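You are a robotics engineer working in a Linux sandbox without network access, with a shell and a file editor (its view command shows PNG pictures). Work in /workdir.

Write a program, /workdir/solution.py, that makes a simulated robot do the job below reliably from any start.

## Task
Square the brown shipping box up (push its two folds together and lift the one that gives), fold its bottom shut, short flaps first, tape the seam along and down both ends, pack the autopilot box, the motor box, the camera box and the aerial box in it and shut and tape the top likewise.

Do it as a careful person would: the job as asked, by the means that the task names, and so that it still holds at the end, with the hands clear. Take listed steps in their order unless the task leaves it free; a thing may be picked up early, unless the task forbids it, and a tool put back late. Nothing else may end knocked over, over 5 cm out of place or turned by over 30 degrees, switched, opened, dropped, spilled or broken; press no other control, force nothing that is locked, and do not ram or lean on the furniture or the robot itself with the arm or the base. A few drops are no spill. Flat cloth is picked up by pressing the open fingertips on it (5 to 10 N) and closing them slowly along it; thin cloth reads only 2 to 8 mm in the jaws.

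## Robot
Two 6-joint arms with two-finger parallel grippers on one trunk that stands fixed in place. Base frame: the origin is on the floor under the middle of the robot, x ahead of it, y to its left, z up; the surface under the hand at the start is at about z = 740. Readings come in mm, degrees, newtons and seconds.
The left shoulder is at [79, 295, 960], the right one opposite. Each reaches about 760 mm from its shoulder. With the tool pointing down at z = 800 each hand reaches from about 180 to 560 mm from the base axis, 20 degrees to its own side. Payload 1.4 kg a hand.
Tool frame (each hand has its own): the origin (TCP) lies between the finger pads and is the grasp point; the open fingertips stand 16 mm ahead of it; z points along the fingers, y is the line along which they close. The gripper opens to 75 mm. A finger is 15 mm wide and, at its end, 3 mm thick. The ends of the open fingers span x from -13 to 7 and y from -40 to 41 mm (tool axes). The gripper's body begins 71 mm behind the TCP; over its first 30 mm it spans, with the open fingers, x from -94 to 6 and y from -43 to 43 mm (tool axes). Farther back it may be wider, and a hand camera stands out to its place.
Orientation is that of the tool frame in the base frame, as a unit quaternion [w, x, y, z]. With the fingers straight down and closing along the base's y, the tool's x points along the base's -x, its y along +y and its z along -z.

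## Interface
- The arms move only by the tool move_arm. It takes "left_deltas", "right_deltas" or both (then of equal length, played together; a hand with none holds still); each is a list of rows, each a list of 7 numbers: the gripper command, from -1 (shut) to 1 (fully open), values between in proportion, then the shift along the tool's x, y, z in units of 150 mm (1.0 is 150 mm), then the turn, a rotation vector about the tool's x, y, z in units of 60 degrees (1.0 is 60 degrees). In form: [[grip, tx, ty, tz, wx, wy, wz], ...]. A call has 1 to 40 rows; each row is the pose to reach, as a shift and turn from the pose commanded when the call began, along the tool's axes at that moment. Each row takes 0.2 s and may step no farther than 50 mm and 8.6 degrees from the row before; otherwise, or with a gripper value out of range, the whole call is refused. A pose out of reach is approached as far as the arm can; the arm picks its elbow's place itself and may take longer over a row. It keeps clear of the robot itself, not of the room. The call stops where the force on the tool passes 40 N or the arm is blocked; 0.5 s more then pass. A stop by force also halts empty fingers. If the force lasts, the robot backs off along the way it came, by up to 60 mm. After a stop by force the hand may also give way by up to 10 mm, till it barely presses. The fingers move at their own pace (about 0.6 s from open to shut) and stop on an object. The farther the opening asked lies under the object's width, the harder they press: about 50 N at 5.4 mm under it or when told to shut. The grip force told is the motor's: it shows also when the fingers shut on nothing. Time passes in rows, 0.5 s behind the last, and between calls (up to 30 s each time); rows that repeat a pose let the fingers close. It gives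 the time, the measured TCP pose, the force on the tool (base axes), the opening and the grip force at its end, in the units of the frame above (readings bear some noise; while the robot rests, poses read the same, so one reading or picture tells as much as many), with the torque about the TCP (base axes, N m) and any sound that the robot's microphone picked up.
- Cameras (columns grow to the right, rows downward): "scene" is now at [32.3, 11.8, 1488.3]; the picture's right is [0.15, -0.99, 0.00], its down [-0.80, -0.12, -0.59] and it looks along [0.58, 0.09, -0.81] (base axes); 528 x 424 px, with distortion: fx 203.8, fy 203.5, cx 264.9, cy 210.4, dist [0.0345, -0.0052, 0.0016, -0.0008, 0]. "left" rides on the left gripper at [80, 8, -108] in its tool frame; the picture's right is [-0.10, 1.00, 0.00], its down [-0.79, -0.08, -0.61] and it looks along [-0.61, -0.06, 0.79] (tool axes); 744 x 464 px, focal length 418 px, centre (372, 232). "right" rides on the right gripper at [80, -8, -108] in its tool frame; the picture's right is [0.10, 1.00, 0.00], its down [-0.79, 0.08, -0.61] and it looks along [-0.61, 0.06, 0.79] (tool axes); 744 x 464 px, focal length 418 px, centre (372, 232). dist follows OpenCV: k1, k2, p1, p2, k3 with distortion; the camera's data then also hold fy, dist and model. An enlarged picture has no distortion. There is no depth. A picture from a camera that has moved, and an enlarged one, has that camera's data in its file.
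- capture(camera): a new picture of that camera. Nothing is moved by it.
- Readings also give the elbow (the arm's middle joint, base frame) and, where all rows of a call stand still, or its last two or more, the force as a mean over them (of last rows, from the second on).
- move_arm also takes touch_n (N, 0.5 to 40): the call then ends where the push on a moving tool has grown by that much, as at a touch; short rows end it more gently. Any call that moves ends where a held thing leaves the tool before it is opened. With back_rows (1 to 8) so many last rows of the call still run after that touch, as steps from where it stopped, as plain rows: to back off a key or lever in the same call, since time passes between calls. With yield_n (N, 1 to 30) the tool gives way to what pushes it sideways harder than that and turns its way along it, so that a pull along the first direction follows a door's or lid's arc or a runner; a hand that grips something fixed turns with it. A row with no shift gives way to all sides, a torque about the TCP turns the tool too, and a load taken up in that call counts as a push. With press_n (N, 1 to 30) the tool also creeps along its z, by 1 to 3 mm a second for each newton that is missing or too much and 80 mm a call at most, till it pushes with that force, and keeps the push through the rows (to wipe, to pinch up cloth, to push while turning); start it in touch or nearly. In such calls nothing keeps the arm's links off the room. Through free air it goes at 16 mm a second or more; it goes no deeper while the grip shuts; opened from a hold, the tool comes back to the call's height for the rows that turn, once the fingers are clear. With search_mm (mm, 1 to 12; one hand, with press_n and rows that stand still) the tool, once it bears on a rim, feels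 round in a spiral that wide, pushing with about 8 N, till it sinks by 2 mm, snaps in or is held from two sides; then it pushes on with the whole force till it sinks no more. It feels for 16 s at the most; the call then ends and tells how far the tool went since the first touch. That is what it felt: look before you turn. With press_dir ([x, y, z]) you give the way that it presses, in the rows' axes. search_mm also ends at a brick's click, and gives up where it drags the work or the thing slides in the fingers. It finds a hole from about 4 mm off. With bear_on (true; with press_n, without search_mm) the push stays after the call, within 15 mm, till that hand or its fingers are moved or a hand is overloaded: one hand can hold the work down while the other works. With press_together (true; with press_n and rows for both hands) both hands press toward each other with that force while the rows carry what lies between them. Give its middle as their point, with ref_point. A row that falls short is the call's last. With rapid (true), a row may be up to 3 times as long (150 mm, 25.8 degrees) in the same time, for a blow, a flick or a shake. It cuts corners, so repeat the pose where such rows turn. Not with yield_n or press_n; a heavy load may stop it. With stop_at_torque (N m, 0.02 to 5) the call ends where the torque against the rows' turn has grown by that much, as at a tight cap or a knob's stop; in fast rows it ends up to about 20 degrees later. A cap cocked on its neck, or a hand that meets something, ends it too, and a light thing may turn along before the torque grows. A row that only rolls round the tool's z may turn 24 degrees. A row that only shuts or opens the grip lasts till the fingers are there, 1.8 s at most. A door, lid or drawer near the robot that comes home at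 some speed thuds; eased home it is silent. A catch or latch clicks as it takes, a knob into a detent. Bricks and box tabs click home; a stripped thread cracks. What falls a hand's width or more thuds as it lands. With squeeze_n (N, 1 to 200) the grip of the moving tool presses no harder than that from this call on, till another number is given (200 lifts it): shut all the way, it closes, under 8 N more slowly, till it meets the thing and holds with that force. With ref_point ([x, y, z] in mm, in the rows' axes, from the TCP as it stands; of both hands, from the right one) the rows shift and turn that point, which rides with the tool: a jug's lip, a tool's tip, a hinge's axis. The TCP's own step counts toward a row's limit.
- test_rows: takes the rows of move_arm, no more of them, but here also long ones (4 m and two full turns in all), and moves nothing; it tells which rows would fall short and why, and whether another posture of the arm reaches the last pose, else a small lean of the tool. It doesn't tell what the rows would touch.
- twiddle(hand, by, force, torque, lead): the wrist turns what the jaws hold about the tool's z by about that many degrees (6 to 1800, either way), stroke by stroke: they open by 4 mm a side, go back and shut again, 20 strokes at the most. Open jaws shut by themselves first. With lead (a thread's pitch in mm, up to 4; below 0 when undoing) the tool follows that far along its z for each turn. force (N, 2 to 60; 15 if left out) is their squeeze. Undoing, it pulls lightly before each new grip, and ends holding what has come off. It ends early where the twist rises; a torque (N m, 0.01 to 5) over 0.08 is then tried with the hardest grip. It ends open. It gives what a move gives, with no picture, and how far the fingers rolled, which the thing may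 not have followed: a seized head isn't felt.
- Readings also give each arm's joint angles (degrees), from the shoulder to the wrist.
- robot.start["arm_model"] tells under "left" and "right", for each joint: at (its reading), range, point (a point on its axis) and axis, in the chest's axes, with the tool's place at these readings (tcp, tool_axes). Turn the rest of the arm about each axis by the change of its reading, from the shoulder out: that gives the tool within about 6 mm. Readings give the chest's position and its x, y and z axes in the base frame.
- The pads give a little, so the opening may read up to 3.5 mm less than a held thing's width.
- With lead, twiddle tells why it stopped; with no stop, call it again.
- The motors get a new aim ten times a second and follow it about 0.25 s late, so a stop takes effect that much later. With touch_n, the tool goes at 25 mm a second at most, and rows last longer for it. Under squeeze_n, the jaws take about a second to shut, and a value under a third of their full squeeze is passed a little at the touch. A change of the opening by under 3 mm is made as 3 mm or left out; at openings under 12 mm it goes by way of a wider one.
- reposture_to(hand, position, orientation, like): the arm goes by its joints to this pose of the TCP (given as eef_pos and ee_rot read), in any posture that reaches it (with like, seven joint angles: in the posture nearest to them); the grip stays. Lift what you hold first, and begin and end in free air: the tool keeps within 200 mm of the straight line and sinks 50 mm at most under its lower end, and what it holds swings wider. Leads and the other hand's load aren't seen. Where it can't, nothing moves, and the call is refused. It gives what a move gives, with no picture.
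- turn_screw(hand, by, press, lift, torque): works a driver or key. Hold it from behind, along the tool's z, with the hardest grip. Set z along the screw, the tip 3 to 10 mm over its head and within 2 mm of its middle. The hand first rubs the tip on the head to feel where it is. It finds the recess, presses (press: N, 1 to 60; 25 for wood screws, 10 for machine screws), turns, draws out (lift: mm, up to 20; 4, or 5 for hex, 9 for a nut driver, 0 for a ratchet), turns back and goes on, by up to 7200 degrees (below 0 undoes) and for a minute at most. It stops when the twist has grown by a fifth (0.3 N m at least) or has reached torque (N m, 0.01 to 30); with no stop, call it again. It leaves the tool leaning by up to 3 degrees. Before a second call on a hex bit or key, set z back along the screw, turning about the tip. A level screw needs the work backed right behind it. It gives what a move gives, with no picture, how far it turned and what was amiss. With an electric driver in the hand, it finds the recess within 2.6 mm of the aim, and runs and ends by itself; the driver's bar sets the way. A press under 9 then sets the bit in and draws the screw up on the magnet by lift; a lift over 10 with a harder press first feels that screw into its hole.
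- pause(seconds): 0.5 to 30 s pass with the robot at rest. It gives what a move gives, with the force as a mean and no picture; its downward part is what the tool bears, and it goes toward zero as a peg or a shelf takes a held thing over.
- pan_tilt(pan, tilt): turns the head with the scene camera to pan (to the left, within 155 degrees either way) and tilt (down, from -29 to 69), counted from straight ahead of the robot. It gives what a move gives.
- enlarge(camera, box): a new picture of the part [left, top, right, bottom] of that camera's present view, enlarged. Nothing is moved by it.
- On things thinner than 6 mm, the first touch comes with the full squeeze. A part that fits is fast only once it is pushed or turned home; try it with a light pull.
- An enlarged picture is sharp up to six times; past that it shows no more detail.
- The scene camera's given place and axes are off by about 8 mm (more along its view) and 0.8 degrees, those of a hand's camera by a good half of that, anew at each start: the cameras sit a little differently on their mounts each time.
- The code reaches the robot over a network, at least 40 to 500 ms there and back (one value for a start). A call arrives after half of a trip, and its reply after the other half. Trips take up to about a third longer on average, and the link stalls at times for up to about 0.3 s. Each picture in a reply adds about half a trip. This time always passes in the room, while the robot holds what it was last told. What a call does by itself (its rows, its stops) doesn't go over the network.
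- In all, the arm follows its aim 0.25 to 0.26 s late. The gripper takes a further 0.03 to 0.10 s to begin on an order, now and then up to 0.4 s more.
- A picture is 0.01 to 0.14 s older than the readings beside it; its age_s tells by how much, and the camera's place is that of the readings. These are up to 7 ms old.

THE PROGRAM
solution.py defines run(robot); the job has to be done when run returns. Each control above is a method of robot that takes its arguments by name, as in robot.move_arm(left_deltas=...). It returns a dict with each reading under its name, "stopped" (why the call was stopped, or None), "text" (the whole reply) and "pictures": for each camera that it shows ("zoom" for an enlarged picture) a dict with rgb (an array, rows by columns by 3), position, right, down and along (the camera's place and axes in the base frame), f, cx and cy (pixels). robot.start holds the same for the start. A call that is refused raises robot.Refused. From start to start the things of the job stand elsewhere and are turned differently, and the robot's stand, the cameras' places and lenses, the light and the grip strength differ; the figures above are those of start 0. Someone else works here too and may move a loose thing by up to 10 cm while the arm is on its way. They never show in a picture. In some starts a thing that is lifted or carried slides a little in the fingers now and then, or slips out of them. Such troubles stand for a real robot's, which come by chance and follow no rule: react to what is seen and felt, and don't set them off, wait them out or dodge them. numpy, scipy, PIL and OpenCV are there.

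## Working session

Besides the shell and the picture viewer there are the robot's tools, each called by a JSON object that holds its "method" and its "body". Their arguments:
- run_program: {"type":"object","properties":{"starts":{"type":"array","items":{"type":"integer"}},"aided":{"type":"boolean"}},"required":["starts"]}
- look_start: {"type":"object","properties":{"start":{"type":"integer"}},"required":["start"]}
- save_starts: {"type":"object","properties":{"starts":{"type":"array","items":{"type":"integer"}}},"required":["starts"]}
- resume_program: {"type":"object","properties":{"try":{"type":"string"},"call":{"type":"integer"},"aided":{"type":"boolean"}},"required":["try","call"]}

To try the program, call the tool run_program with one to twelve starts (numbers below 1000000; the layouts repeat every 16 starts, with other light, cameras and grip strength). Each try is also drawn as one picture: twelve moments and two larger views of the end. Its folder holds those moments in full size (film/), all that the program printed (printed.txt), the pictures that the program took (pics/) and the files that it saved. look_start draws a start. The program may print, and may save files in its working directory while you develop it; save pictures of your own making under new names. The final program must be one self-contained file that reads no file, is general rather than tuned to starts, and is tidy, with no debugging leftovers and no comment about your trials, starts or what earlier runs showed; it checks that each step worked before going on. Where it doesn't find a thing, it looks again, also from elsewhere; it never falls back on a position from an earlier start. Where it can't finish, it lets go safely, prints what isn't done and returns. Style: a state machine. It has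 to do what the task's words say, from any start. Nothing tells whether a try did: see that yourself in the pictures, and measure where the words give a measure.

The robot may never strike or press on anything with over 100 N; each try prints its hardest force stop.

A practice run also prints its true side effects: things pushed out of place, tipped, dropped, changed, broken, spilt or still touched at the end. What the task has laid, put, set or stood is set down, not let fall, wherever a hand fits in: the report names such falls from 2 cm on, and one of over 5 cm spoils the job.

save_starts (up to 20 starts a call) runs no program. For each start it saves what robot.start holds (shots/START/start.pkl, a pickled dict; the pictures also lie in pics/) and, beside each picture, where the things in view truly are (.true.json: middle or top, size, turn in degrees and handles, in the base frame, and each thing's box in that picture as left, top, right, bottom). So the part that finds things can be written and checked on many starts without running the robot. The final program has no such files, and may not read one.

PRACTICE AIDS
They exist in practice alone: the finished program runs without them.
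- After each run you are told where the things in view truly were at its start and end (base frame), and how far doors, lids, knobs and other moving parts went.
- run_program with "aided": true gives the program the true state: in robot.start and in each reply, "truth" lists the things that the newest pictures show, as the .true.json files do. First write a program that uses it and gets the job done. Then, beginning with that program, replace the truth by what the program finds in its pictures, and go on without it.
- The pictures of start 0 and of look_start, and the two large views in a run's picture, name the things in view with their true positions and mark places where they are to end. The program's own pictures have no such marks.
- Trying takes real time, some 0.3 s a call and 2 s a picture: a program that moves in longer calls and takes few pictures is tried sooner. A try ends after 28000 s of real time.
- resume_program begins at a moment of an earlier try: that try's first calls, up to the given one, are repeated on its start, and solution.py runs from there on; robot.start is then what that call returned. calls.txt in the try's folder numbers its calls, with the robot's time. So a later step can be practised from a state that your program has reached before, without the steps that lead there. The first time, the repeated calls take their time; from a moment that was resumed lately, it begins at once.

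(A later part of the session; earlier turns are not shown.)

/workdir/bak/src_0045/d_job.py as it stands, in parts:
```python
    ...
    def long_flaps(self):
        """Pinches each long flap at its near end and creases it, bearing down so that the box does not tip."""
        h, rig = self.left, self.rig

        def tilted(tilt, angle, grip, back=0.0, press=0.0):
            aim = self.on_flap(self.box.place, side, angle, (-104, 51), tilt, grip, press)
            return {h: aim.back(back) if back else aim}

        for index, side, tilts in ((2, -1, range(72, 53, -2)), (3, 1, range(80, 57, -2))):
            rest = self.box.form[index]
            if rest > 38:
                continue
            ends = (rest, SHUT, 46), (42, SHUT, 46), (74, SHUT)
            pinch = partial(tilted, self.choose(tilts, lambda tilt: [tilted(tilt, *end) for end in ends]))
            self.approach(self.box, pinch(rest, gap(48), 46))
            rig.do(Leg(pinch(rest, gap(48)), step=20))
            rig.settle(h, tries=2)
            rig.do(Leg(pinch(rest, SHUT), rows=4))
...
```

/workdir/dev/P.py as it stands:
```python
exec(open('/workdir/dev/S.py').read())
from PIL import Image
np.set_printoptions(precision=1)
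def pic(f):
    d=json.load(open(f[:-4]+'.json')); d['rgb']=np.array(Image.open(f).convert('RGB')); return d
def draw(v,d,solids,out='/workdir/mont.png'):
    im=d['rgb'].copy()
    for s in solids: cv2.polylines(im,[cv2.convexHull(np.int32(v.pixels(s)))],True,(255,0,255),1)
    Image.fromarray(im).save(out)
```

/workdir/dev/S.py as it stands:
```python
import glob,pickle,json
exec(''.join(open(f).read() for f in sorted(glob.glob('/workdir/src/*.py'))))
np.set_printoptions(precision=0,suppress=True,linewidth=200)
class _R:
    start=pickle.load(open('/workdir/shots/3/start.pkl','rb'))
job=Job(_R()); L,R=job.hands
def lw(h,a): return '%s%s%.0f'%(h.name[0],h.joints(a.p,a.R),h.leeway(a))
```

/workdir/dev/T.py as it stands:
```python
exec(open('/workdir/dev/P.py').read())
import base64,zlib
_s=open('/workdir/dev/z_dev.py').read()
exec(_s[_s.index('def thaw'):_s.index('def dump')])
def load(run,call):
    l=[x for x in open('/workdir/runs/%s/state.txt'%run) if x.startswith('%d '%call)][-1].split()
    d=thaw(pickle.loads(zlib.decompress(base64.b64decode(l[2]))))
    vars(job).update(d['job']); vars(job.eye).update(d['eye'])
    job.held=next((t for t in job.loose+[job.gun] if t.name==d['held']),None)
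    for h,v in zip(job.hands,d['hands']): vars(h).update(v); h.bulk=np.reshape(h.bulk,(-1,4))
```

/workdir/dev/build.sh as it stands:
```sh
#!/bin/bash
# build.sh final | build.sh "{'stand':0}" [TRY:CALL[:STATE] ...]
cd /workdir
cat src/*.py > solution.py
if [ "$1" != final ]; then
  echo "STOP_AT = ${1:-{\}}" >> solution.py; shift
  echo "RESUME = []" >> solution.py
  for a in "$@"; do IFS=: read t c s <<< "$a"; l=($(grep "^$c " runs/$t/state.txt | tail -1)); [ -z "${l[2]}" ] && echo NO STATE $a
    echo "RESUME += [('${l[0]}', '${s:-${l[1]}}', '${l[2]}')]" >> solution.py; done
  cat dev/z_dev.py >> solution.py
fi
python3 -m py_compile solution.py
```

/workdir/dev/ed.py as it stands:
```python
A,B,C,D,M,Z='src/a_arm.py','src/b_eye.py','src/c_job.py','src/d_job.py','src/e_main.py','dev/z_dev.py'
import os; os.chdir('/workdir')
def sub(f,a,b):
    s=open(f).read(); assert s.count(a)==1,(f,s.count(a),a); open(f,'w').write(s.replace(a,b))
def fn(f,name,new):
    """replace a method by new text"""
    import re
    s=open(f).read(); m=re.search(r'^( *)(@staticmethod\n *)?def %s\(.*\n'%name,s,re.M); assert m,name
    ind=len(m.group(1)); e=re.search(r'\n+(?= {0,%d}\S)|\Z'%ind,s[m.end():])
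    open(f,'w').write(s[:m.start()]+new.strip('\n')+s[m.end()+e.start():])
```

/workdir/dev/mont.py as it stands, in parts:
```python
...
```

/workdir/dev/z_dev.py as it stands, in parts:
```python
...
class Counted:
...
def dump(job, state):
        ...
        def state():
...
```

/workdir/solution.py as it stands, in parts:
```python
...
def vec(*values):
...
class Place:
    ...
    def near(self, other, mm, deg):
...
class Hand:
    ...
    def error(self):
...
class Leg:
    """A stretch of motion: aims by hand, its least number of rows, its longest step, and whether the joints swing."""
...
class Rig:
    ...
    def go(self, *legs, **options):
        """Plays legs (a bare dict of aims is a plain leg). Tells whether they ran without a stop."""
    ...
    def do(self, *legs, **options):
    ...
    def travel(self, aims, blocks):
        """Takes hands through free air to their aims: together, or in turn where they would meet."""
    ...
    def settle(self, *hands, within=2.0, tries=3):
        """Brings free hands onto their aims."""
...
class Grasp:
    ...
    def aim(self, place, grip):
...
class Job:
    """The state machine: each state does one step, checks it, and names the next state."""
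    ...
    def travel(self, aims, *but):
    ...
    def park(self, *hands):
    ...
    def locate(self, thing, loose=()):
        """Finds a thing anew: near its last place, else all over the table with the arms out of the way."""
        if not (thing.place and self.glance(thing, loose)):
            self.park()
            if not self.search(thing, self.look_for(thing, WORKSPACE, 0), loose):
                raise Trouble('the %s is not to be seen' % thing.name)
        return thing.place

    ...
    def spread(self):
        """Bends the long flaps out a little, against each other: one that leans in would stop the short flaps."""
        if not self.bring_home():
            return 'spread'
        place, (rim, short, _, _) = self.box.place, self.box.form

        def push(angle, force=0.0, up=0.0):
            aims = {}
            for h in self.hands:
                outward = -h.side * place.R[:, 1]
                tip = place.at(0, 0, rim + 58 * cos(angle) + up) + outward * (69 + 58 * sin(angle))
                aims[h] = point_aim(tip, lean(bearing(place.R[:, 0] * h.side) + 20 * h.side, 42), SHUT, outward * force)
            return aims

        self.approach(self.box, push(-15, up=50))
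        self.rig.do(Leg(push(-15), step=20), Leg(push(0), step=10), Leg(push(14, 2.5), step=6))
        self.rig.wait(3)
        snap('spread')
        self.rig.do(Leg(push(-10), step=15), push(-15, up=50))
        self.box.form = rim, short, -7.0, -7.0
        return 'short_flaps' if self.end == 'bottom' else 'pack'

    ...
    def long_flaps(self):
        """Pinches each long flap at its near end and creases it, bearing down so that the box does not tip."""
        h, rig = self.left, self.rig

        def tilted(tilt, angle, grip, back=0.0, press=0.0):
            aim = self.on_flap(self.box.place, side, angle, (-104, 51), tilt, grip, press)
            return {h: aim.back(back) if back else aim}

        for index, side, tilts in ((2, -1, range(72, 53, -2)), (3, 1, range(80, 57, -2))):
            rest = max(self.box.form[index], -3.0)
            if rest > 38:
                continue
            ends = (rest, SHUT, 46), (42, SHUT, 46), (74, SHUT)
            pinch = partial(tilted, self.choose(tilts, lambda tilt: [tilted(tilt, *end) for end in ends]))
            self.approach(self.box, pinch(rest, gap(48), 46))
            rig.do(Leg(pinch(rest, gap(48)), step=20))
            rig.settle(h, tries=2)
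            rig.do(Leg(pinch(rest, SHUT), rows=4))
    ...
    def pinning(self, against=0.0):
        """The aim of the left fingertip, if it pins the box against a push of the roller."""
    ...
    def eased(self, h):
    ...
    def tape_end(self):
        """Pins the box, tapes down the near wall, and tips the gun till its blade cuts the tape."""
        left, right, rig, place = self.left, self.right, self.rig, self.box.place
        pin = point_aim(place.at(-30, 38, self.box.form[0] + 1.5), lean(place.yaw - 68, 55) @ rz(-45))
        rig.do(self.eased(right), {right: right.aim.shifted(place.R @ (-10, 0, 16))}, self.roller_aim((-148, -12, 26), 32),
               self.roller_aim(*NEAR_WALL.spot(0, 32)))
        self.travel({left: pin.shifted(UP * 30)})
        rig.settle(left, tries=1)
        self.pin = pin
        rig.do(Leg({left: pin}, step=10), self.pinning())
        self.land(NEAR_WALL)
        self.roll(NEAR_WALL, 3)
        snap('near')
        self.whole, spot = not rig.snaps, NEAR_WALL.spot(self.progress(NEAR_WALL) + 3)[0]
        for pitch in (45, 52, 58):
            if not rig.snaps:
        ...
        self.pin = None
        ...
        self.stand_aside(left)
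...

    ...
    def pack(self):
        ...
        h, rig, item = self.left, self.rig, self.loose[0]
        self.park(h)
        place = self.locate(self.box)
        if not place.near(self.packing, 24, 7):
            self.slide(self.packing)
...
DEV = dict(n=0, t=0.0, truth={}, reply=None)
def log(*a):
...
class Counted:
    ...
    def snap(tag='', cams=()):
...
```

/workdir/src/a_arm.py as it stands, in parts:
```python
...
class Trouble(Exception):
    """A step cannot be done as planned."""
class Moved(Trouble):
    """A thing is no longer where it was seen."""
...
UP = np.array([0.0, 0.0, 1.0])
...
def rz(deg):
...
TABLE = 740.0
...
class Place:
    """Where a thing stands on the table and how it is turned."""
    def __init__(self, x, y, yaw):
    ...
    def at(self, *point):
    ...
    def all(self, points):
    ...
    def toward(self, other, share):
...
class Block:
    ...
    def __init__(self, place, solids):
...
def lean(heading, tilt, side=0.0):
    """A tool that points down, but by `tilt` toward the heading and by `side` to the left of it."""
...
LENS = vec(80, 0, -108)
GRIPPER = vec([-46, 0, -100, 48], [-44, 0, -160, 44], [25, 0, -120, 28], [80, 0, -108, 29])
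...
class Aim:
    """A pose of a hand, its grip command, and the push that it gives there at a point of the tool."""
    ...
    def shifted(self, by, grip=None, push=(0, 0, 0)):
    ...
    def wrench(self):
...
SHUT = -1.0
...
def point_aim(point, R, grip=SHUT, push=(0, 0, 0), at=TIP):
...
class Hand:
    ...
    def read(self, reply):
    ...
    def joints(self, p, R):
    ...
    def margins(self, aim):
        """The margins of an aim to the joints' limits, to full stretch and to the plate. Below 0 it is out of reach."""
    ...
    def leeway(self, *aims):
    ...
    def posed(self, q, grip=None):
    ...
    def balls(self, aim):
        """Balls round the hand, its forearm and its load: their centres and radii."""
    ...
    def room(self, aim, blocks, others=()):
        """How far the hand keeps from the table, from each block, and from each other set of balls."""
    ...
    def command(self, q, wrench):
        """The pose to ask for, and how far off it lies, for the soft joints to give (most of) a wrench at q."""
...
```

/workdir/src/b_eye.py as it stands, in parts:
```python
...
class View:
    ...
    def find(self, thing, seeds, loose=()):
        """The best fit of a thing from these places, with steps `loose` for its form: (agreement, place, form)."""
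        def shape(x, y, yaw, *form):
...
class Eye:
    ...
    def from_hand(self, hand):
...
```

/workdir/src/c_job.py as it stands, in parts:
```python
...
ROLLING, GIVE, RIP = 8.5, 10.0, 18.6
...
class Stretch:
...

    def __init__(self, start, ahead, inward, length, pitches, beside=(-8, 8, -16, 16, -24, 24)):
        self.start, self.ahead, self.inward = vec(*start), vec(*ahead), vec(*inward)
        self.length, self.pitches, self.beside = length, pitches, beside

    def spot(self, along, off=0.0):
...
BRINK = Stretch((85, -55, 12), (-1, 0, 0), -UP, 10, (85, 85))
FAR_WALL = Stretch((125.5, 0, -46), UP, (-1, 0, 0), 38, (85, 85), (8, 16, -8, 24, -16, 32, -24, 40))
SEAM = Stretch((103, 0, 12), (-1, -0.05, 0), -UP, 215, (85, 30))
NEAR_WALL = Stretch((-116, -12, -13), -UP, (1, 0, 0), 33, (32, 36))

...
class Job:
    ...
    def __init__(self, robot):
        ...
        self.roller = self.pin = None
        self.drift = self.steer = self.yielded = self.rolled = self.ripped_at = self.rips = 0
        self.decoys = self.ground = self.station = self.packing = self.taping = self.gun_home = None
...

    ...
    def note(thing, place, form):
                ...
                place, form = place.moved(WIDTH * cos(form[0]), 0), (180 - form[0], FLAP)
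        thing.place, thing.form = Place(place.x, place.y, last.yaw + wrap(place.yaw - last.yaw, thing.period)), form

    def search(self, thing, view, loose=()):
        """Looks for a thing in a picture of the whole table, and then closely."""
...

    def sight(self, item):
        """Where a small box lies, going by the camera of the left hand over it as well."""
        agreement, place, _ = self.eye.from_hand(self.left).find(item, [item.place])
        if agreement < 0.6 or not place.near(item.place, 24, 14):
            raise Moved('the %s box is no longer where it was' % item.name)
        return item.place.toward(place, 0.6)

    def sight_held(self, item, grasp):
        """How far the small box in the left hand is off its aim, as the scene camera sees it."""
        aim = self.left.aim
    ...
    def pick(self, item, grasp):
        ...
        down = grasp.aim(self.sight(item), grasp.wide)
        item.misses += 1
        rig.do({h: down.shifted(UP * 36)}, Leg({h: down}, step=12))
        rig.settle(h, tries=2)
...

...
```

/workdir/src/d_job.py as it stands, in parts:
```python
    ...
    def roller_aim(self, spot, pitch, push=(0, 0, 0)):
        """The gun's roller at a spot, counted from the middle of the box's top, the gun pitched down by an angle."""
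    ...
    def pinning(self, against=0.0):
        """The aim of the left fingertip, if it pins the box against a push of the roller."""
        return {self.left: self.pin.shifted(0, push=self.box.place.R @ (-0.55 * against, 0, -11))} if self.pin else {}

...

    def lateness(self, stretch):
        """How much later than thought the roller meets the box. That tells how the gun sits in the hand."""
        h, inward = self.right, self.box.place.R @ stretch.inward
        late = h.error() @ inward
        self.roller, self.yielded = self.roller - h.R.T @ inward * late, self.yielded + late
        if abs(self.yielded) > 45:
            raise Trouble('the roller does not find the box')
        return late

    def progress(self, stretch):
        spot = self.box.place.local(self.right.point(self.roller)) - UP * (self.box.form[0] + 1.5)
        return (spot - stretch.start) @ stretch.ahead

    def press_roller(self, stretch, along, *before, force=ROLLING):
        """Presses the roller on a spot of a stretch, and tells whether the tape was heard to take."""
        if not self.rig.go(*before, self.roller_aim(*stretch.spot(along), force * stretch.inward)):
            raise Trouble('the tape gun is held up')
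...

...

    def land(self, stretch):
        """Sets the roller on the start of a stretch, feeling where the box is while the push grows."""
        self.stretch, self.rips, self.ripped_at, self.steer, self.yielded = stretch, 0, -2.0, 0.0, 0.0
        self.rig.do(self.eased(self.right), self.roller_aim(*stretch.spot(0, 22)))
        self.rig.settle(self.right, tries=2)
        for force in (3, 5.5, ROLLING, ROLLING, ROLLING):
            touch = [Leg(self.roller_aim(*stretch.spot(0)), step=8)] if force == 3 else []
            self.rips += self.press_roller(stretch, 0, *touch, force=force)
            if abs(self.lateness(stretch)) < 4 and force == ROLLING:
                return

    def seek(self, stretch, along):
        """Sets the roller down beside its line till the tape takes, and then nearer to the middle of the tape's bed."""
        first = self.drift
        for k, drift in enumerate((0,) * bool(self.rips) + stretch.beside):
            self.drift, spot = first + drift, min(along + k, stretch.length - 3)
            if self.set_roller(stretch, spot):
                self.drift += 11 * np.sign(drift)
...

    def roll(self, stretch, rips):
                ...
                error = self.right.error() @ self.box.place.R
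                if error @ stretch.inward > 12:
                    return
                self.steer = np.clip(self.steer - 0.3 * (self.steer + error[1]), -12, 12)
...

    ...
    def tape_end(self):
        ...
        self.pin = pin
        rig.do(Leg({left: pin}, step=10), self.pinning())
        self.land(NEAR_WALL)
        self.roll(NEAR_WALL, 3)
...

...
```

```bash
cd /workdir && cat > /tmp/a.py <<'E'
exec(open('dev/T.py').read())
load('087_start34',340)
L,R=job.hands
S_=globals()
def cmd(h,a):
    q=h.joints(a.p,a.R); p,Rm,b=h.command(q,a.wrench()); return Aim(p+h.offset,Rm,a.grip),b
import builtins
MOST_BEND=999
out=[]
for end,rim in (('bottom',177),('top',104.5)):
  place=job.box.place if end=='bottom' else job.taping['top']; job.box.place=place; job.box.form=(rim,90,90,90); job.drift,job.steer=22,0; job.pin=None
  RA=[job.roller_aim(*NEAR_WALL.spot(0,32))[R],job.roller_aim(*NEAR_WALL.spot(0),(8.5,0,0))[R],job.roller_aim(*NEAR_WALL.spot(33),(8.5,0,0))[R],job.roller_aim(NEAR_WALL.spot(30)[0],58,(4,0,0))[R]]
  RB=[R.balls(cmd(R,a)[0]) for a in RA]+[R.balls(a) for a in RA]
  res={}
  for u,v,hd,tilt,roll,F in product((-30,0,30,60),(15,38),(-68,-50,-35),(25,35,45,55),(0,-45,-90),(11,16)):
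    pin=point_aim(place.at(u,v,rim+1.5),lean(place.yaw+hd,tilt)@rz(roll),SHUT,place.R@(-0.45*F,0,-F))
    lw_=L.leeway(pin,pin.shifted(UP*30))
    if lw_<0: continue
    c,b=cmd(L,pin); ql=L.joints(c.p,c.R)
    low=min((pin.p+pin.R@LENS)[2]-29,(pin.p+pin.R@GRIPPER[0,:3])[2]-48)-TABLE-rim
    res[u,v,hd,tilt,roll,F]=(round(lw_),round(b),round(L.room(c,[],RB)[1:].min()),round(L.room(pin,[],RB)[1:].min()),round(low))
  out.append(res)
k0=(-30,38,-68,55,-45,11); print(out[0].get(k0),out[1].get(k0))
ks=[k for k in out[0] if k in out[1] and k[5]==16 and min(out[0][k][0],out[1][k][0])>3 and min(out[0][k][4],out[1][k][4])>12]
ks.sort(key=lambda k:-min(out[0][k][2],out[1][k][2],out[0][k][3],out[1][k][3])+0.5*max(out[0][k][1],out[1][k][1]))
for k in ks[:16]: print(k,out[0][k],out[1][k])
E
python3 /tmp/a.py
```

```text
(2, 62, 45, 30, -3) (6, 77, 42, 26, -3)
(0, 38, -50, 45, -45, 16) (5, 111, 27, 17, 20) (7, 96, 32, 24, 20)
(-30, 38, -50, 45, -45, 16) (11, 108, 21, 18, 20) (13, 102, 24, 15, 20)
(-30, 38, -50, 35, -45, 16) (5, 101, 10, 6, 42) (7, 117, 16, 6, 42)
(0, 15, -50, 45, -45, 16) (7, 114, 10, 3, 20) (8, 90, 12, 3, 20)
(30, 38, -35, 45, -45, 16) (8, 99, 4, -5, 20) (8, 73, 6, -5, 20)
(-30, 15, -68, 55, -90, 16) (4, 92, 16, 1, 20) (6, 112, 13, 1, 20)
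(0, 38, -35, 45, -45, 16) (13, 104, 0, -5, 20) (14, 76, -1, -5, 20)
(-30, 15, -50, 45, -45, 16) (12, 111, 7, -3, 20) (13, 96, 5, -6, 20)
(-30, 15, -50, 35, -45, 16) (6, 104, -6, -11, 42) (7, 112, -5, -12, 42)
(30, 38, -50, 55, -90, 16) (6, 115, 6, -11, 20) (8, 93, 5, -11, 20)
(-30, 38, -35, 45, -45, 16) (18, 112, 8, -13, 20) (20, 79, 5, -13, 20)
(60, 38, -35, 55, -90, 16) (11, 90, -16, -17, 20) (11, 72, -24, -23, 20)
(0, 38, -50, 35, 0, 16) (4, 117, -6, -11, 28) (4, 91, -7, -9, 28)
(30, 15, -35, 45, -45, 16) (9, 93, -12, -23, 20) (8, 75, -11, -23, 20)
(0, 38, -35, 35, 0, 16) (8, 104, -18, -16, 28) (8, 79, -17, -17, 28)
(-30, 38, -50, 55, -90, 16) (16, 105, -4, -16, 20) (19, 109, -3, -16, 20)
```

```bash
cd /workdir && cat > /tmp/a.py <<'E'
exec(open('dev/T.py').read())
L,R=job.hands
def cmd(h,a):
    q=h.joints(a.p,a.R); p,Rm,b=h.command(q,a.wrench()); return Aim(p+h.offset,Rm,a.grip),b
NM='g0 g1 g2 cam f0 f1 f2 f3 f0 f1 f2 f3'.split()
for run,call,dr,st in (('087_start34',340,22,9),('087_start34',458,14,5),('087_start37',330,22,0),('086_start38',365,22,5)):
    calls=[int(x.split()[0]) for x in open('/workdir/runs/%s/state.txt'%run) if x.split()[1]=='tape_end']
    load(run,min(calls,key=lambda c:abs(c-call))); place=job.box.place; job.pin=None
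    print(run,job.drift,round(job.steer),'zero',L.zero,R.zero)
    ra=job.roller_aim(*NEAR_WALL.spot(0,32))[R]; rc=cmd(R,ra)[0]
    pin=point_aim(place.at(-30,38,178.5),lean(place.yaw-68,55)@rz(-45),SHUT,(0,0,-11)); c,b=cmd(L,pin)
    for nm,la,rr in (('act',pin,ra),('cmd',c,rc)):
        z=[(h.zero.copy(),h.offset.copy()) for h in job.hands]
        qs=[L.joints(la.p,la.R),R.joints(rr.p,rr.R)]
        for h in job.hands: h.zero,h.offset=np.zeros(6),np.zeros(3)
        (a,ar),(b_,br)=L.balls(L.posed(qs[0],SHUT)),R.balls(R.posed(qs[1],SHUT))
        for h,zz in zip(job.hands,z): h.zero,h.offset=zz
        D=np.linalg.norm(a[:,None]-b_,axis=2)-ar[:,None]-br
        o=np.argsort(D.ravel())[:3]
        nml=NM+['sw','wr','fa1','fa2']; nmr=NM+['gun']*5+['sw','wr','fa1','fa2']
        print('  ',nm,[(nml[i//D.shape[1]],nmr[i%D.shape[1]],round(D.ravel()[i])) for i in o],qs[0],qs[1])
E
python3 /tmp/a.py
```

```text
087_start34 22.0 9 zero [ 0.   0.1  0.3  1.1 -2.4 -1.1] [ 0.2 -0.2  0.  -0.9 -0.3  0.1]
   act [('fa2', 'gun', 51), ('cam', 'gun', 72), ('cam', 'gun', 78)] [ 21.9  53.4  49.1  67.5  37.8 -33.6] [ 84.3  15.  114.8 -25.9 136.7 -49.7]
   cmd [('fa2', 'gun', 28), ('fa1', 'gun', 58), ('fa2', 'f0', 61)] [ 21.7  56.3  50.4  66.3  48.8 -33.8] [ 84.1  14.2 113.7 -27.7 138.6 -53.2]
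087_start34 14.0 9 zero [ 0.   0.1  0.3  1.1 -2.4 -1.1] [ 0.2 -0.2  0.  -0.9 -0.3  0.1]
   act [('fa2', 'gun', 60), ('cam', 'gun', 79), ('cam', 'gun', 83)] [ 22.   52.9  50.   66.4  37.9 -32.7] [ 84.7  12.7 118.1 -26.8 136.5 -49.8]
   cmd [('fa2', 'gun', 39), ('fa1', 'gun', 65), ('fa2', 'f0', 69)] [ 21.7  55.9  51.2  65.2  48.9 -32.9] [ 84.4  12.  117.  -28.2 138.3 -53.2]
087_start37 22.0 8 zero [ 0.8  0.3  0.2 -4.4  1.9 -1.9] [ 0.1  0.  -0.   0.9 -0.5 -0.8]
   act [('fa2', 'gun', 58), ('cam', 'gun', 91), ('cam', 'gun', 93)] [ 19.8  62.7  32.3  81.9  33.4 -34.4] [ 86.6  14.6 117.  -29.1 138.6 -48.2]
   cmd [('fa2', 'gun', 47), ('f1', 'gun', 95), ('cam', 'gun', 96)] [ 18.9  65.6  33.6  85.9  40.1 -33.9] [ 86.6  13.8 116.  -32.3 140.8 -50.8]
086_start38 22.0 8 zero [-0.1  0.2 -0.1 -0.7 -2.8  2.7] [ 0.2 -0.1  0.3  2.9  0.4 -0.7]
   act [('fa2', 'gun', 84), ('cam', 'gun', 91), ('cam', 'gun', 99)] [ 23.8  43.9  67.   53.   39.6 -27.1] [ 91.6   6.4 126.3 -32.2 138.6 -48. ]
   cmd [('fa2', 'gun', 55), ('fa1', 'gun', 79), ('fa2', 'f0', 94)] [ 23.7  47.8  68.8  55.2  50.8 -31.2] [ 91.4   5.7 125.5 -37.7 140.3 -50.4]
```

```bash
cd /workdir && cat dev/x.sh && python3 - <<'E'
exec(open('/workdir/dev/ed.py').read())
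sub(D,"        self.box.form = rim, short, -7.0, -7.0\n","")
sub(D,"place, (rim, short, _, _) = self.box.place, self.box.form","place, rim = self.box.place, self.box.form[0]")
sub(D,"rest = max(self.box.form[index], -3.0)","rest = self.box.form[index]")
sub(D,"""        self.park(h)
        place = self.locate(self.box)
        if not place.near(self.packing, 24, 7):""","""        self.park()
        place = self.locate(self.box)
        if not place.near(self.packing, 24, 7):""")
sub(D,"""        rig.do(self.eased(right), {right: right.aim.shifted(place.R @ (-10, 0, 16))}, self.roller_aim((-148, -12, 26), 32),
               self.roller_aim(*NEAR_WALL.spot(0, 32)))""","""        self.steer = 0.0
        rig.do(self.eased(right), {right: right.aim.shifted(place.R @ (-10, 0, 16))}, self.roller_aim((-146, -12, 26), 32),
               self.roller_aim(*NEAR_WALL.spot(0, 22)))""")
E
cat > /tmp/xp.py <<'E'

def tape_end(self):
    left, right, rig, place = self.left, self.right, self.rig, self.box.place
    self.steer = 0.0
    rig.do(self.eased(right), {right: right.aim.shifted(place.R @ (-10, 0, 16))}, self.roller_aim((-146, -12, 26), 32),
           self.roller_aim(*NEAR_WALL.spot(0, 22)))
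    pin = point_aim(place.at(-30, 38, self.box.form[0] + 1.5), lean(place.yaw - 68, 55) @ rz(-45))
    self.travel({left: pin.shifted(UP * 30)})
    rig.settle(left, tries=1)
    self.pin = pin
    rig.go(Leg({left: pin}, step=10), self.pinning())
    rig.robot.capture(camera='left'); snap('pinned')
    rig.do(self.roller_aim(*NEAR_WALL.spot(0, 22)))
    rig.settle(right, tries=2)
    rig.go(Leg(self.roller_aim(*NEAR_WALL.spot(0)), step=8))
    for f in (3, 4.5, 5.5, 6.5, 7.5, 8.5, 10):
        rig.go(self.roller_aim(*NEAR_WALL.spot(0), (f, 0, 0)))
        r = DEV['reply']; log('F', f, 'L', left.error() @ place.R, vec(*r['left_contact_force']) @ place.R, 'R', right.error() @ place.R, vec(*r['right_contact_force']) @ place.R)
        snap()
    return None
Job.tape_end = tape_end
E
dev/build.sh "{'!':0}" 087_start34:340 && cat /tmp/xp.py >> solution.py
```

```text
#!/bin/bash
cd /workdir; dev/build.sh "{}"; cat $1 >> solution.py; python3 -m py_compile solution.py
```

{"method": "resume_program", "body": {"try": "087_start34", "call": 340, "aided": true}}

```text
start 34: the program ran to its end; ended at 545 s after 28 calls; force stops 0; side effects: spares carton back bottom is still touched; spares gun is still touched; picture: runs/088_start34/film.png
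truly, at the start (base frame, mm): brown shipping box middle [433.0, -257.0, 742.0], turned -90.0 degrees; autopilot box middle [479.0, 141.0, 755.0], turned -3.0 degrees; brown shipping box inside top [389.0, -258.0, 818.0], turned -90.0 degrees; motor box middle [324.0, 155.0, 760.0], turned 19.0 degrees; camera box middle [385.0, -77.0, 757.0], turned 33.0 degrees; aerial box middle [539.0, 46.0, 755.0], turned -146.0 degrees; brown shipping box front bottom flap middle [345.0, -258.0, 742.0], turned to 0.0 degrees (shut 90.0, open 0.0); brown shipping box left bottom flap middle [348.0, -223.0, 748.0], turned to 0.0 degrees (shut 90.0, open 0.0); brown shipping box back bottom flap middle [346.0, -408.0, 751.0], turned to 0.0 degrees (shut 90.0, open 0.0); brown shipping box left wall middle [433.0, -222.0, 748.0], turned to 2.0 degrees (shut 90.0, open 0.0); brown shipping box back wall middle [435.0, -407.0, 751.0], turned to 178.0 degrees (shut 90.0, open 0.0); brown shipping box left top flap middle [518.0, -221.0, 748.0], turned to 0.0 degrees (shut 90.0, open 0.0); brown shipping box front top flap middle [522.0, -257.0, 742.0], turned to 0.0 degrees (shut 90.0, open 0.0); brown shipping box back top flap middle [523.0, -406.0, 751.0], turned to 0.0 degrees (shut 90.0, open 0.0); red tape gun middle [458.0, -627.0, 769.0], turned 10.0 degrees; leaflet middle [741.0, -241.0, 873.0], turned -94.0 degrees
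truly, at the end (base frame, mm): brown shipping box middle [452.0, -131.0, 866.0], turned -29.0 degrees; autopilot box middle [371.0, 263.0, 755.0], turned -91.0 degrees; brown shipping box inside top [489.0, -64.0, 911.0], turned -29.0 degrees; motor box middle [280.0, 262.0, 760.0], turned -91.0 degrees; camera box middle [543.0, 270.0, 757.0], turned -91.0 degrees; aerial box middle [460.0, 256.0, 755.0], turned 89.0 degrees; brown shipping box left bottom flap middle [427.0, -31.0, 913.0], turned to 90.9 degrees (shut 90.0, open 0.0); red tape gun middle [310.0, 68.0, 1024.0], turned -47.0 degrees; brown shipping box back bottom flap middle [513.0, -34.0, 917.0], turned to 90.3 degrees (shut 90.0, open 0.0); brown shipping box left wall middle [394.0, -11.0, 866.0], turned to 87.6 degrees (shut 90.0, open 0.0); brown shipping box back wall middle [532.0, 0.0, 866.0], turned to 92.4 degrees (shut 90.0, open 0.0); brown shipping box front bottom flap middle [471.0, -98.0, 917.0], turned to 90.2 degrees (shut 90.0, open 0.0); brown shipping box right bottom flap middle [557.0, -100.0, 912.0], turned to 91.4 degrees (shut 90.0, open 0.0); brown shipping box left top flap middle [394.0, -11.0, 781.0], turned to -0.0 degrees (shut 90.0, open 0.0); brown shipping box back top flap middle [532.0, 0.0, 778.0], turned to -0.1 degrees (shut 90.0, open 0.0); brown shipping box right wall middle [590.0, -120.0, 866.0], turned to 87.6 degrees (shut 90.0, open 0.0)
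truly, parts that move: brown shipping box front bottom flap turns from 90 (shut) to 0 (open) degrees: 0 at the start, -1.9 to 90.4 on the way, 90.2 at the end; brown shipping box left bottom flap turns from 90 (shut) to 0 (open) degrees: 0 at the start, -1.1 to 154.7 on the way, 90.9 at the end; brown shipping box back bottom flap turns from 90 (shut) to 0 (open) degrees: 0 at the start, 0 to 90.4 on the way, 90.3 at the end; brown shipping box left wall turns from 90 (shut) to 0 (open) degrees: 2 at the start, 2 to 135 on the way, 87.6 at the end; brown shipping box back wall turns from 90 (shut) to 0 (open) degrees: 178 at the start, 45 to 178 on the way, 92.4 at the end; brown shipping box left top flap turns from 90 (shut) to 0 (open) degrees: 0 at the start, 0 to 0 on the way, -0 at the end; brown shipping box front top flap turns from 90 (shut) to 0 (open) degrees: 0 at the start, 0 to 10.3 on the way, 4.1 at the end; brown shipping box back top flap turns from 90 (shut) to 0 (open) degrees: 0 at the start, -0.6 to 0.9 on the way, -0.1 at the end
```

```bash
cd /workdir; grep "^F\|snap\|TEXT\|!!" runs/088_start34/log.txt | sed 's/back_b.*{/{/; s/ q\[.*//' | cut -c1-140; ls runs/088_start34/pics | tr '\n' ' '; python3 dev/mont.py 2 620 runs/088_start34/pics/*left.png $(ls runs/088_start34/pics/*zoom.png | head -1) 2>&1 | tail -1
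```

```text
 snap #350 pinned {'centre': [414.0, -109.0, 866.0], 'yaw': -37.0, 'tilt': 90}
F 3 L [-1.1 -2.3 1.9] [2.2 -0.3 11 ] R [-4.6 1 2.1] [-5.4 2.9 -5.2]
 snap #356 {'centre': [414.0, -109.0, 866.0], 'yaw': -37.0, 'tilt': 90}
F 4.5 L [-1.1 -2.7 2.7] [6.3 1.4 12.2] R [-4.1 0.7 1.7] [-6 3.3 -3.2]
 snap #358 {'centre': [414.0, -109.0, 866.0], 'yaw': -37.0, 'tilt': 90}
F 5.5 L [-1.7 -2.9 1.7] [3.9 1.3 11.9] R [-2.9 0.4 2.4] [-6.8 1.3 -4.4]
 snap #360 {'centre': [414.0, -109.0, 866.0], 'yaw': -37.0, 'tilt': 90}
F 6.5 L [-2 -2.4 2.4] [5.1 1.2 11.5] R [-2.4 -0.2 2.4] [-8.1 2.2 -3.4]
 snap #362 {'centre': [414.0, -109.0, 866.0], 'yaw': -37.0, 'tilt': 90}
F 7.5 L [-2.7 -2.3 2.2] [4.4 0.8 11 ] R [-2.1 -0.3 2.7] [-8.7 2.3 -4 ]
 snap #364 {'centre': [414.0, -109.0, 866.0], 'yaw': -37.0, 'tilt': 90}
F 8.5 L [-11 -4.1 2.5] [0.8 -0.8 9.4] R [28.3 -20.4 9.6] [-4.5 2.1 -4.3]
 snap #366 {'centre': [452.0, -131.0, 866.0], 'yaw': -29.0, 'tilt': 90}
F 10 L [-12.1 -4.3 2.5] [1.2 -0.4 12 ] R [31.3 -22.9 11.1] [-6.5 0.7 -3.5]
 snap #368 {'centre': [452.0, -131.0, 866.0], 'yaw': -29.0, 'tilt': 90}
387_scene.json 387_scene.png 388_left.json 388_left.png 394_left.json 394_left.png 395_zoom.json 395_zoom.png 401_zoom.json 401_zoom.png 403_zoom.json 403_zoom.png 405_zoom.json 405_zoom.png 407_zoom.json 407_zoom.png 409_zoom.json 409_zoom.png 411_zoom.json 411_zoom.png 413_zoom.json 413_zoom.png 
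```

```bash
cd /workdir && python3 dev/mont.py 3 500 runs/088_start34/pics/394_left.png runs/088_start34/pics/409_zoom.png runs/088_start34/pics/411_zoom.png
```

```text
(no output)
```

View /workdir/mont.png

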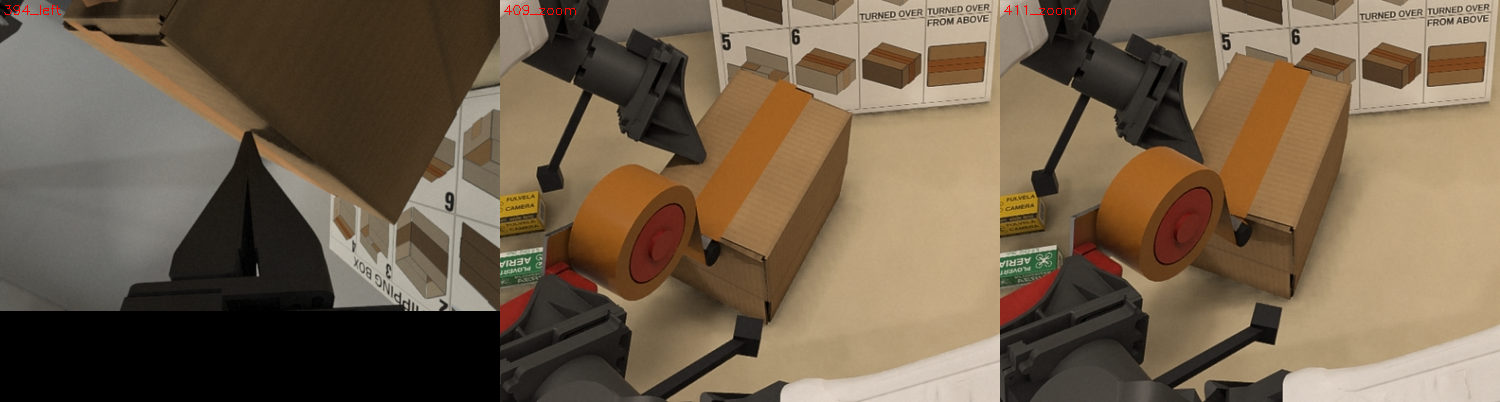

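View /workdir/runs/087_start33/pics/139_left.png

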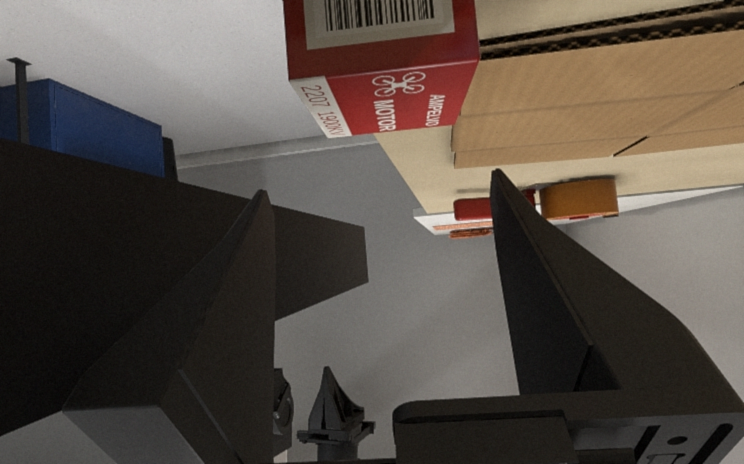

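```bash
cd /workdir && grep -h "hand #" runs/08[5-7]*/log.txt | awk '{print $3}' | sort | uniq -c | tr '\n' ' '; python3 - <<'E'
import glob,re,numpy as np
D={}
for f in glob.glob('/workdir/runs/08[3-7]*/log.txt'):
    for l in open(f):
        m=re.search(r'hand #\d+ (\w+) \[([\d.]+)\] vs scene \((.*?)\) err\((.*?)\)',l)
        if m:
            v=np.array(m[3].split(),float); e=np.array(m[4].split(),float)
            if np.hypot(*v[:2])<20: D.setdefault(m[1],[]).append(np.r_[float(m[2]),e,e-v])
np.set_printoptions(precision=1,suppress=True)
for k,v in D.items():
    v=np.array(v); v[:,6]=(v[:,6]+45)%90-45; print(k,len(v),'agree min',v[:,0].min(),'hand rms',np.sqrt((v[:,1:4]**2).mean(0)),'max',abs(v[:,1:4]).max(0),'scene rms',np.sqrt((v[:,4:]**2).mean(0)),'max',abs(v[:,4:]).max(0))
E
```

```text
     23 aerial      61 autopilot      28 camera      33 motor motor 33 agree min 0.72 hand rms [ 5.8  5.4 18.3] max [11. 12. 42.] scene rms [2.4 2.5 7.9] max [ 5.  6. 44.]
autopilot 59 agree min 0.84 hand rms [4.2 6.2 1.4] max [10. 24.  3.] scene rms [1.5 4.3 0.7] max [ 3. 14.  2.]
aerial 21 agree min 0.8 hand rms [5.1 5.6 1.3] max [10. 18.  4.] scene rms [1.5 3.4 1.8] max [ 4. 13.  4.]
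camera 27 agree min 0.88 hand rms [3.9 4.1 2. ] max [12.  9.  8.] scene rms [1.4 1.9 1.2] max [3. 4. 3.]
```

```bash
cd /workdir && python3 - <<'E'
exec(open('/workdir/dev/ed.py').read())
fn(C,'sight','''
    def sight(self, item):
        """Where a small box lies, going by the camera of the left hand over it as well."""
        agreement, place, _ = self.eye.from_hand(self.left).find(item, [item.place])
        item.misses += 1
        if agreement < 0.6 or not place.near(item.place, 24, 360):
            raise Moved('the %s box is no longer where it was' % item.name)
        return item.place.toward(place, 0.6 * place.near(item.place, 24, 14))
''')
sub(C,"""        item.misses += 1
        rig.do({h: down.shifted(UP * 36)}""","""        rig.do({h: down.shifted(UP * 36)}""")
sub(C,"""        thing.place, thing.form = Place(place.x""","""        thing.misses *= place.near(last, 15, 360)
        thing.place, thing.form = Place(place.x""")
sub(B,"""and it looks the same when turned by `period`.\"\"\"""","""and it looks the same when turned by `period`.

    Its misses count the tries to take it from where it lies.\"\"\"""")
# near wall
sub(C,"def __init__(self, start, ahead, inward, length, pitches, beside=(-8, 8, -16, 16, -24, 24)):","def __init__(self, start, ahead, inward, length, pitches, force=ROLLING, beside=(-8, 8, -16, 16, -24, 24)):")
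sub(C,"self.length, self.pitches, self.beside = length, pitches, beside","self.length, self.pitches, self.force, self.beside = length, pitches, force, beside")
sub(C,"(85, 85), (8, 16, -8,","(85, 85), beside=(8, 16, -8,")
sub(C,"33, (32, 36))","33, (32, 36), force=7.0)")
sub(C,"self.drift = self.steer = self.yielded","self.force = self.drift = self.steer = self.yielded")
sub(D,"push=self.box.place.R @ (-0.55 * against, 0, -11))","push=self.box.place.R @ (-0.5 * against, 0, -7 - 0.8 * against))")
fn(D,'lateness','''
    def lateness(self, stretch):
        """How much later than thought the roller meets the box: the gun sits otherwise in the hand, or the box has slid."""
        h, R = self.right, self.box.place.R
        late = h.error() @ R @ stretch.inward
        if late > 14 and self.pin and self.rips:
            self.drift, self.force = self.drift + h.error() @ R[:, 1], self.force - 1.5
        self.roller, self.yielded = self.roller - h.R.T @ R @ stretch.inward * late, self.yielded + late
        if abs(self.yielded) > 48:
            raise Trouble('the roller does not find the box')
        return late
''')
sub(D,"def press_roller(self, stretch, along, *before, force=ROLLING):","def press_roller(self, stretch, along, *before, share=1.0):")
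sub(D,"force * stretch.inward)):","share * self.force * stretch.inward)):")
fn(D,'land','''
    def land(self, stretch):
        """Sets the roller on the start of a stretch, feeling where the box is while the push grows."""
        self.stretch, self.force = stretch, stretch.force
        self.rips, self.ripped_at, self.steer, self.yielded = 0, -2.0, 0.0, 0.0
        self.rig.do(self.eased(self.right), self.roller_aim(*stretch.spot(0, 22)))
        self.rig.settle(self.right, tries=2)
        for k, share in enumerate((0.36, 0.66, 1, 1, 1)):
            touch = [] if k else [Leg(self.roller_aim(*stretch.spot(0)), step=8)]
            self.rips += self.press_roller(stretch, 0, *touch, share=share)
            if abs(self.lateness(stretch)) < 4 and share == 1:
                return
''')
sub(D,"""            self.drift, spot = first + drift, min(along + k, stretch.length - 3)
""","""            self.drift, self.force = first + drift, min(self.force + 1, ROLLING)
            spot = min(along + k, stretch.length - 3)
""")
sub(D,"if error @ stretch.inward > 12:\n                    return","if error @ stretch.inward > 12 and stretch is SEAM:\n                    return")
sub(D,"        rig.do(Leg({left: pin}, step=10), self.pinning())\n","        rig.go(Leg({left: pin}, step=10), self.pinning())\n")
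E
cat > /tmp/xp.py <<'E'

def run(robot):
    job = Job(robot); L, R = job.hands; rig = job.rig
    job.park(R)
    job.travel({L: Aim(vec(300, 20, 930), lean(-60, 15), 1.0)})
    out = []
    for x, y, turn, tilt, side in product((215, 240, 265), (-140, -93, 30), (0, 90, -90, 180), (0, 20, -20), (0,)):
        Rm = lean(turn, tilt, side)
        zs = [z for z in np.arange(890, 755, -5.0)]
        ok = [z for z in zs if np.all(L.margins(Aim(vec(x, y, z), Rm))[:13] > 2)]
        if len(ok) < 20: continue
        p0, R0 = L.sent
        w = np.degrees(Rot.from_matrix(R0.T @ Rm).as_rotvec()) / 60
        rows = [np.r_[1.0, R0.T @ (vec(x + 60, y, 900) - p0) / 150, w].tolist()] + [np.r_[1.0, R0.T @ (vec(x, y, z) - p0) / 150, w].tolist() for z in ok]
        try: t = robot.test_rows(left_deltas=rows)['text']
        except Exception as e: t = 'ERR ' + str(e)
        out.append((x, y, turn, tilt, ok, t))
    pickle.dump(out, open('probe.pkl', 'wb'))
E
dev/x.sh /tmp/xp.py
```

```text
(no output)
```

{"method": "run_program", "body": {"starts": [1], "aided": true}}

```text
start 1: the program ran to its end; ended at 10 s after 62 calls; force stops 0; side effects: none; picture: runs/089_start1/film.png
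truly, at the start (base frame, mm): autopilot box middle [307.0, 15.0, 755.0], turned -75.0 degrees; brown shipping box inside top [377.0, -313.0, 818.0], turned -1.0 degrees; motor box middle [243.0, -93.0, 760.0], turned -96.0 degrees; camera box middle [407.0, 35.0, 757.0], turned 126.0 degrees; aerial box middle [556.0, 53.0, 755.0], turned -120.0 degrees; brown shipping box left wall middle [343.0, -268.0, 748.0], turned to 2.0 degrees (shut 90.0, open 0.0); brown shipping box left bottom flap middle [341.0, -353.0, 748.0], turned to 0.0 degrees (shut 90.0, open 0.0); brown shipping box left top flap middle [344.0, -183.0, 748.0], turned to 0.0 degrees (shut 90.0, open 0.0); brown shipping box front bottom flap middle [376.0, -357.0, 742.0], turned to 0.0 degrees (shut 90.0, open 0.0); brown shipping box front top flap middle [379.0, -179.0, 742.0], turned to 0.0 degrees (shut 90.0, open 0.0); brown shipping box back wall middle [528.0, -270.0, 751.0], turned to 178.0 degrees (shut 90.0, open 0.0); brown shipping box back bottom flap middle [526.0, -359.0, 751.0], turned to 0.0 degrees (shut 90.0, open 0.0); brown shipping box back top flap middle [529.0, -182.0, 751.0], turned to 0.0 degrees (shut 90.0, open 0.0); red tape gun middle [420.0, -653.0, 769.0], turned -20.0 degrees
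truly, at the end (base frame, mm): autopilot box middle [307.0, 15.0, 755.0], turned -75.0 degrees; brown shipping box inside top [377.0, -313.0, 818.0], turned -1.0 degrees; motor box middle [243.0, -93.0, 760.0], turned -96.0 degrees; camera box middle [407.0, 35.0, 757.0], turned 126.0 degrees; aerial box middle [556.0, 53.0, 755.0], turned -120.0 degrees; brown shipping box left top flap middle [344.0, -183.0, 748.0], turned to 0.0 degrees (shut 90.0, open 0.0); brown shipping box front top flap middle [379.0, -179.0, 742.0], turned to 0.0 degrees (shut 90.0, open 0.0); brown shipping box left wall middle [343.0, -268.0, 748.0], turned to 2.0 degrees (shut 90.0, open 0.0); brown shipping box back top flap middle [529.0, -182.0, 751.0], turned to 0.0 degrees (shut 90.0, open 0.0); brown shipping box left bottom flap middle [341.0, -353.0, 748.0], turned to 0.0 degrees (shut 90.0, open 0.0); brown shipping box back wall middle [528.0, -270.0, 751.0], turned to 178.0 degrees (shut 90.0, open 0.0); brown shipping box front bottom flap middle [376.0, -357.0, 742.0], turned to 0.0 degrees (shut 90.0, open 0.0); red tape gun middle [420.0, -653.0, 769.0], turned -20.0 degrees
truly, parts that move: brown shipping box left wall turns from 90 (shut) to 0 (open) degrees: 2 at the start, 2 to 2 on the way, 2 at the end; brown shipping box left bottom flap turns from 90 (shut) to 0 (open) degrees: 0 at the start, 0 to 0 on the way, 0 at the end; brown shipping box left top flap turns from 90 (shut) to 0 (open) degrees: 0 at the start, 0 to 0 on the way, 0 at the end; brown shipping box front bottom flap turns from 90 (shut) to 0 (open) degrees: 0 at the start, 0 to 0 on the way, 0 at the end; brown shipping box front top flap turns from 90 (shut) to 0 (open) degrees: 0 at the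 start, 0 to 0 on the way, 0 at the end; brown shipping box back wall turns from 90 (shut) to 0 (open) degrees: 178 at the start, 178 to 178 on the way, 178 at the end; brown shipping box back bottom flap turns from 90 (shut) to 0 (open) degrees: 0 at the start, 0 to 0 on the way, 0 at the end; brown shipping box back top flap turns from 90 (shut) to 0 (open) degrees: 0 at the start, 0 to 0 on the way, 0 at the end
```

```bash
cd /workdir && cat > /tmp/a.py <<'E'
exec(open('dev/S.py').read())
o=pickle.load(open('runs/089_start1/probe.pkl','rb'))
print(len(o)); print(o[0][5][:500]); 
E
python3 /tmp/a.py
```

```text
60
left hand would fall short: row 1 (row 1: joint 4 at its end (1 is at the shoulder); short by 11.0 mm and 4.0 degrees; another posture of the arm reaches the last pose)
```

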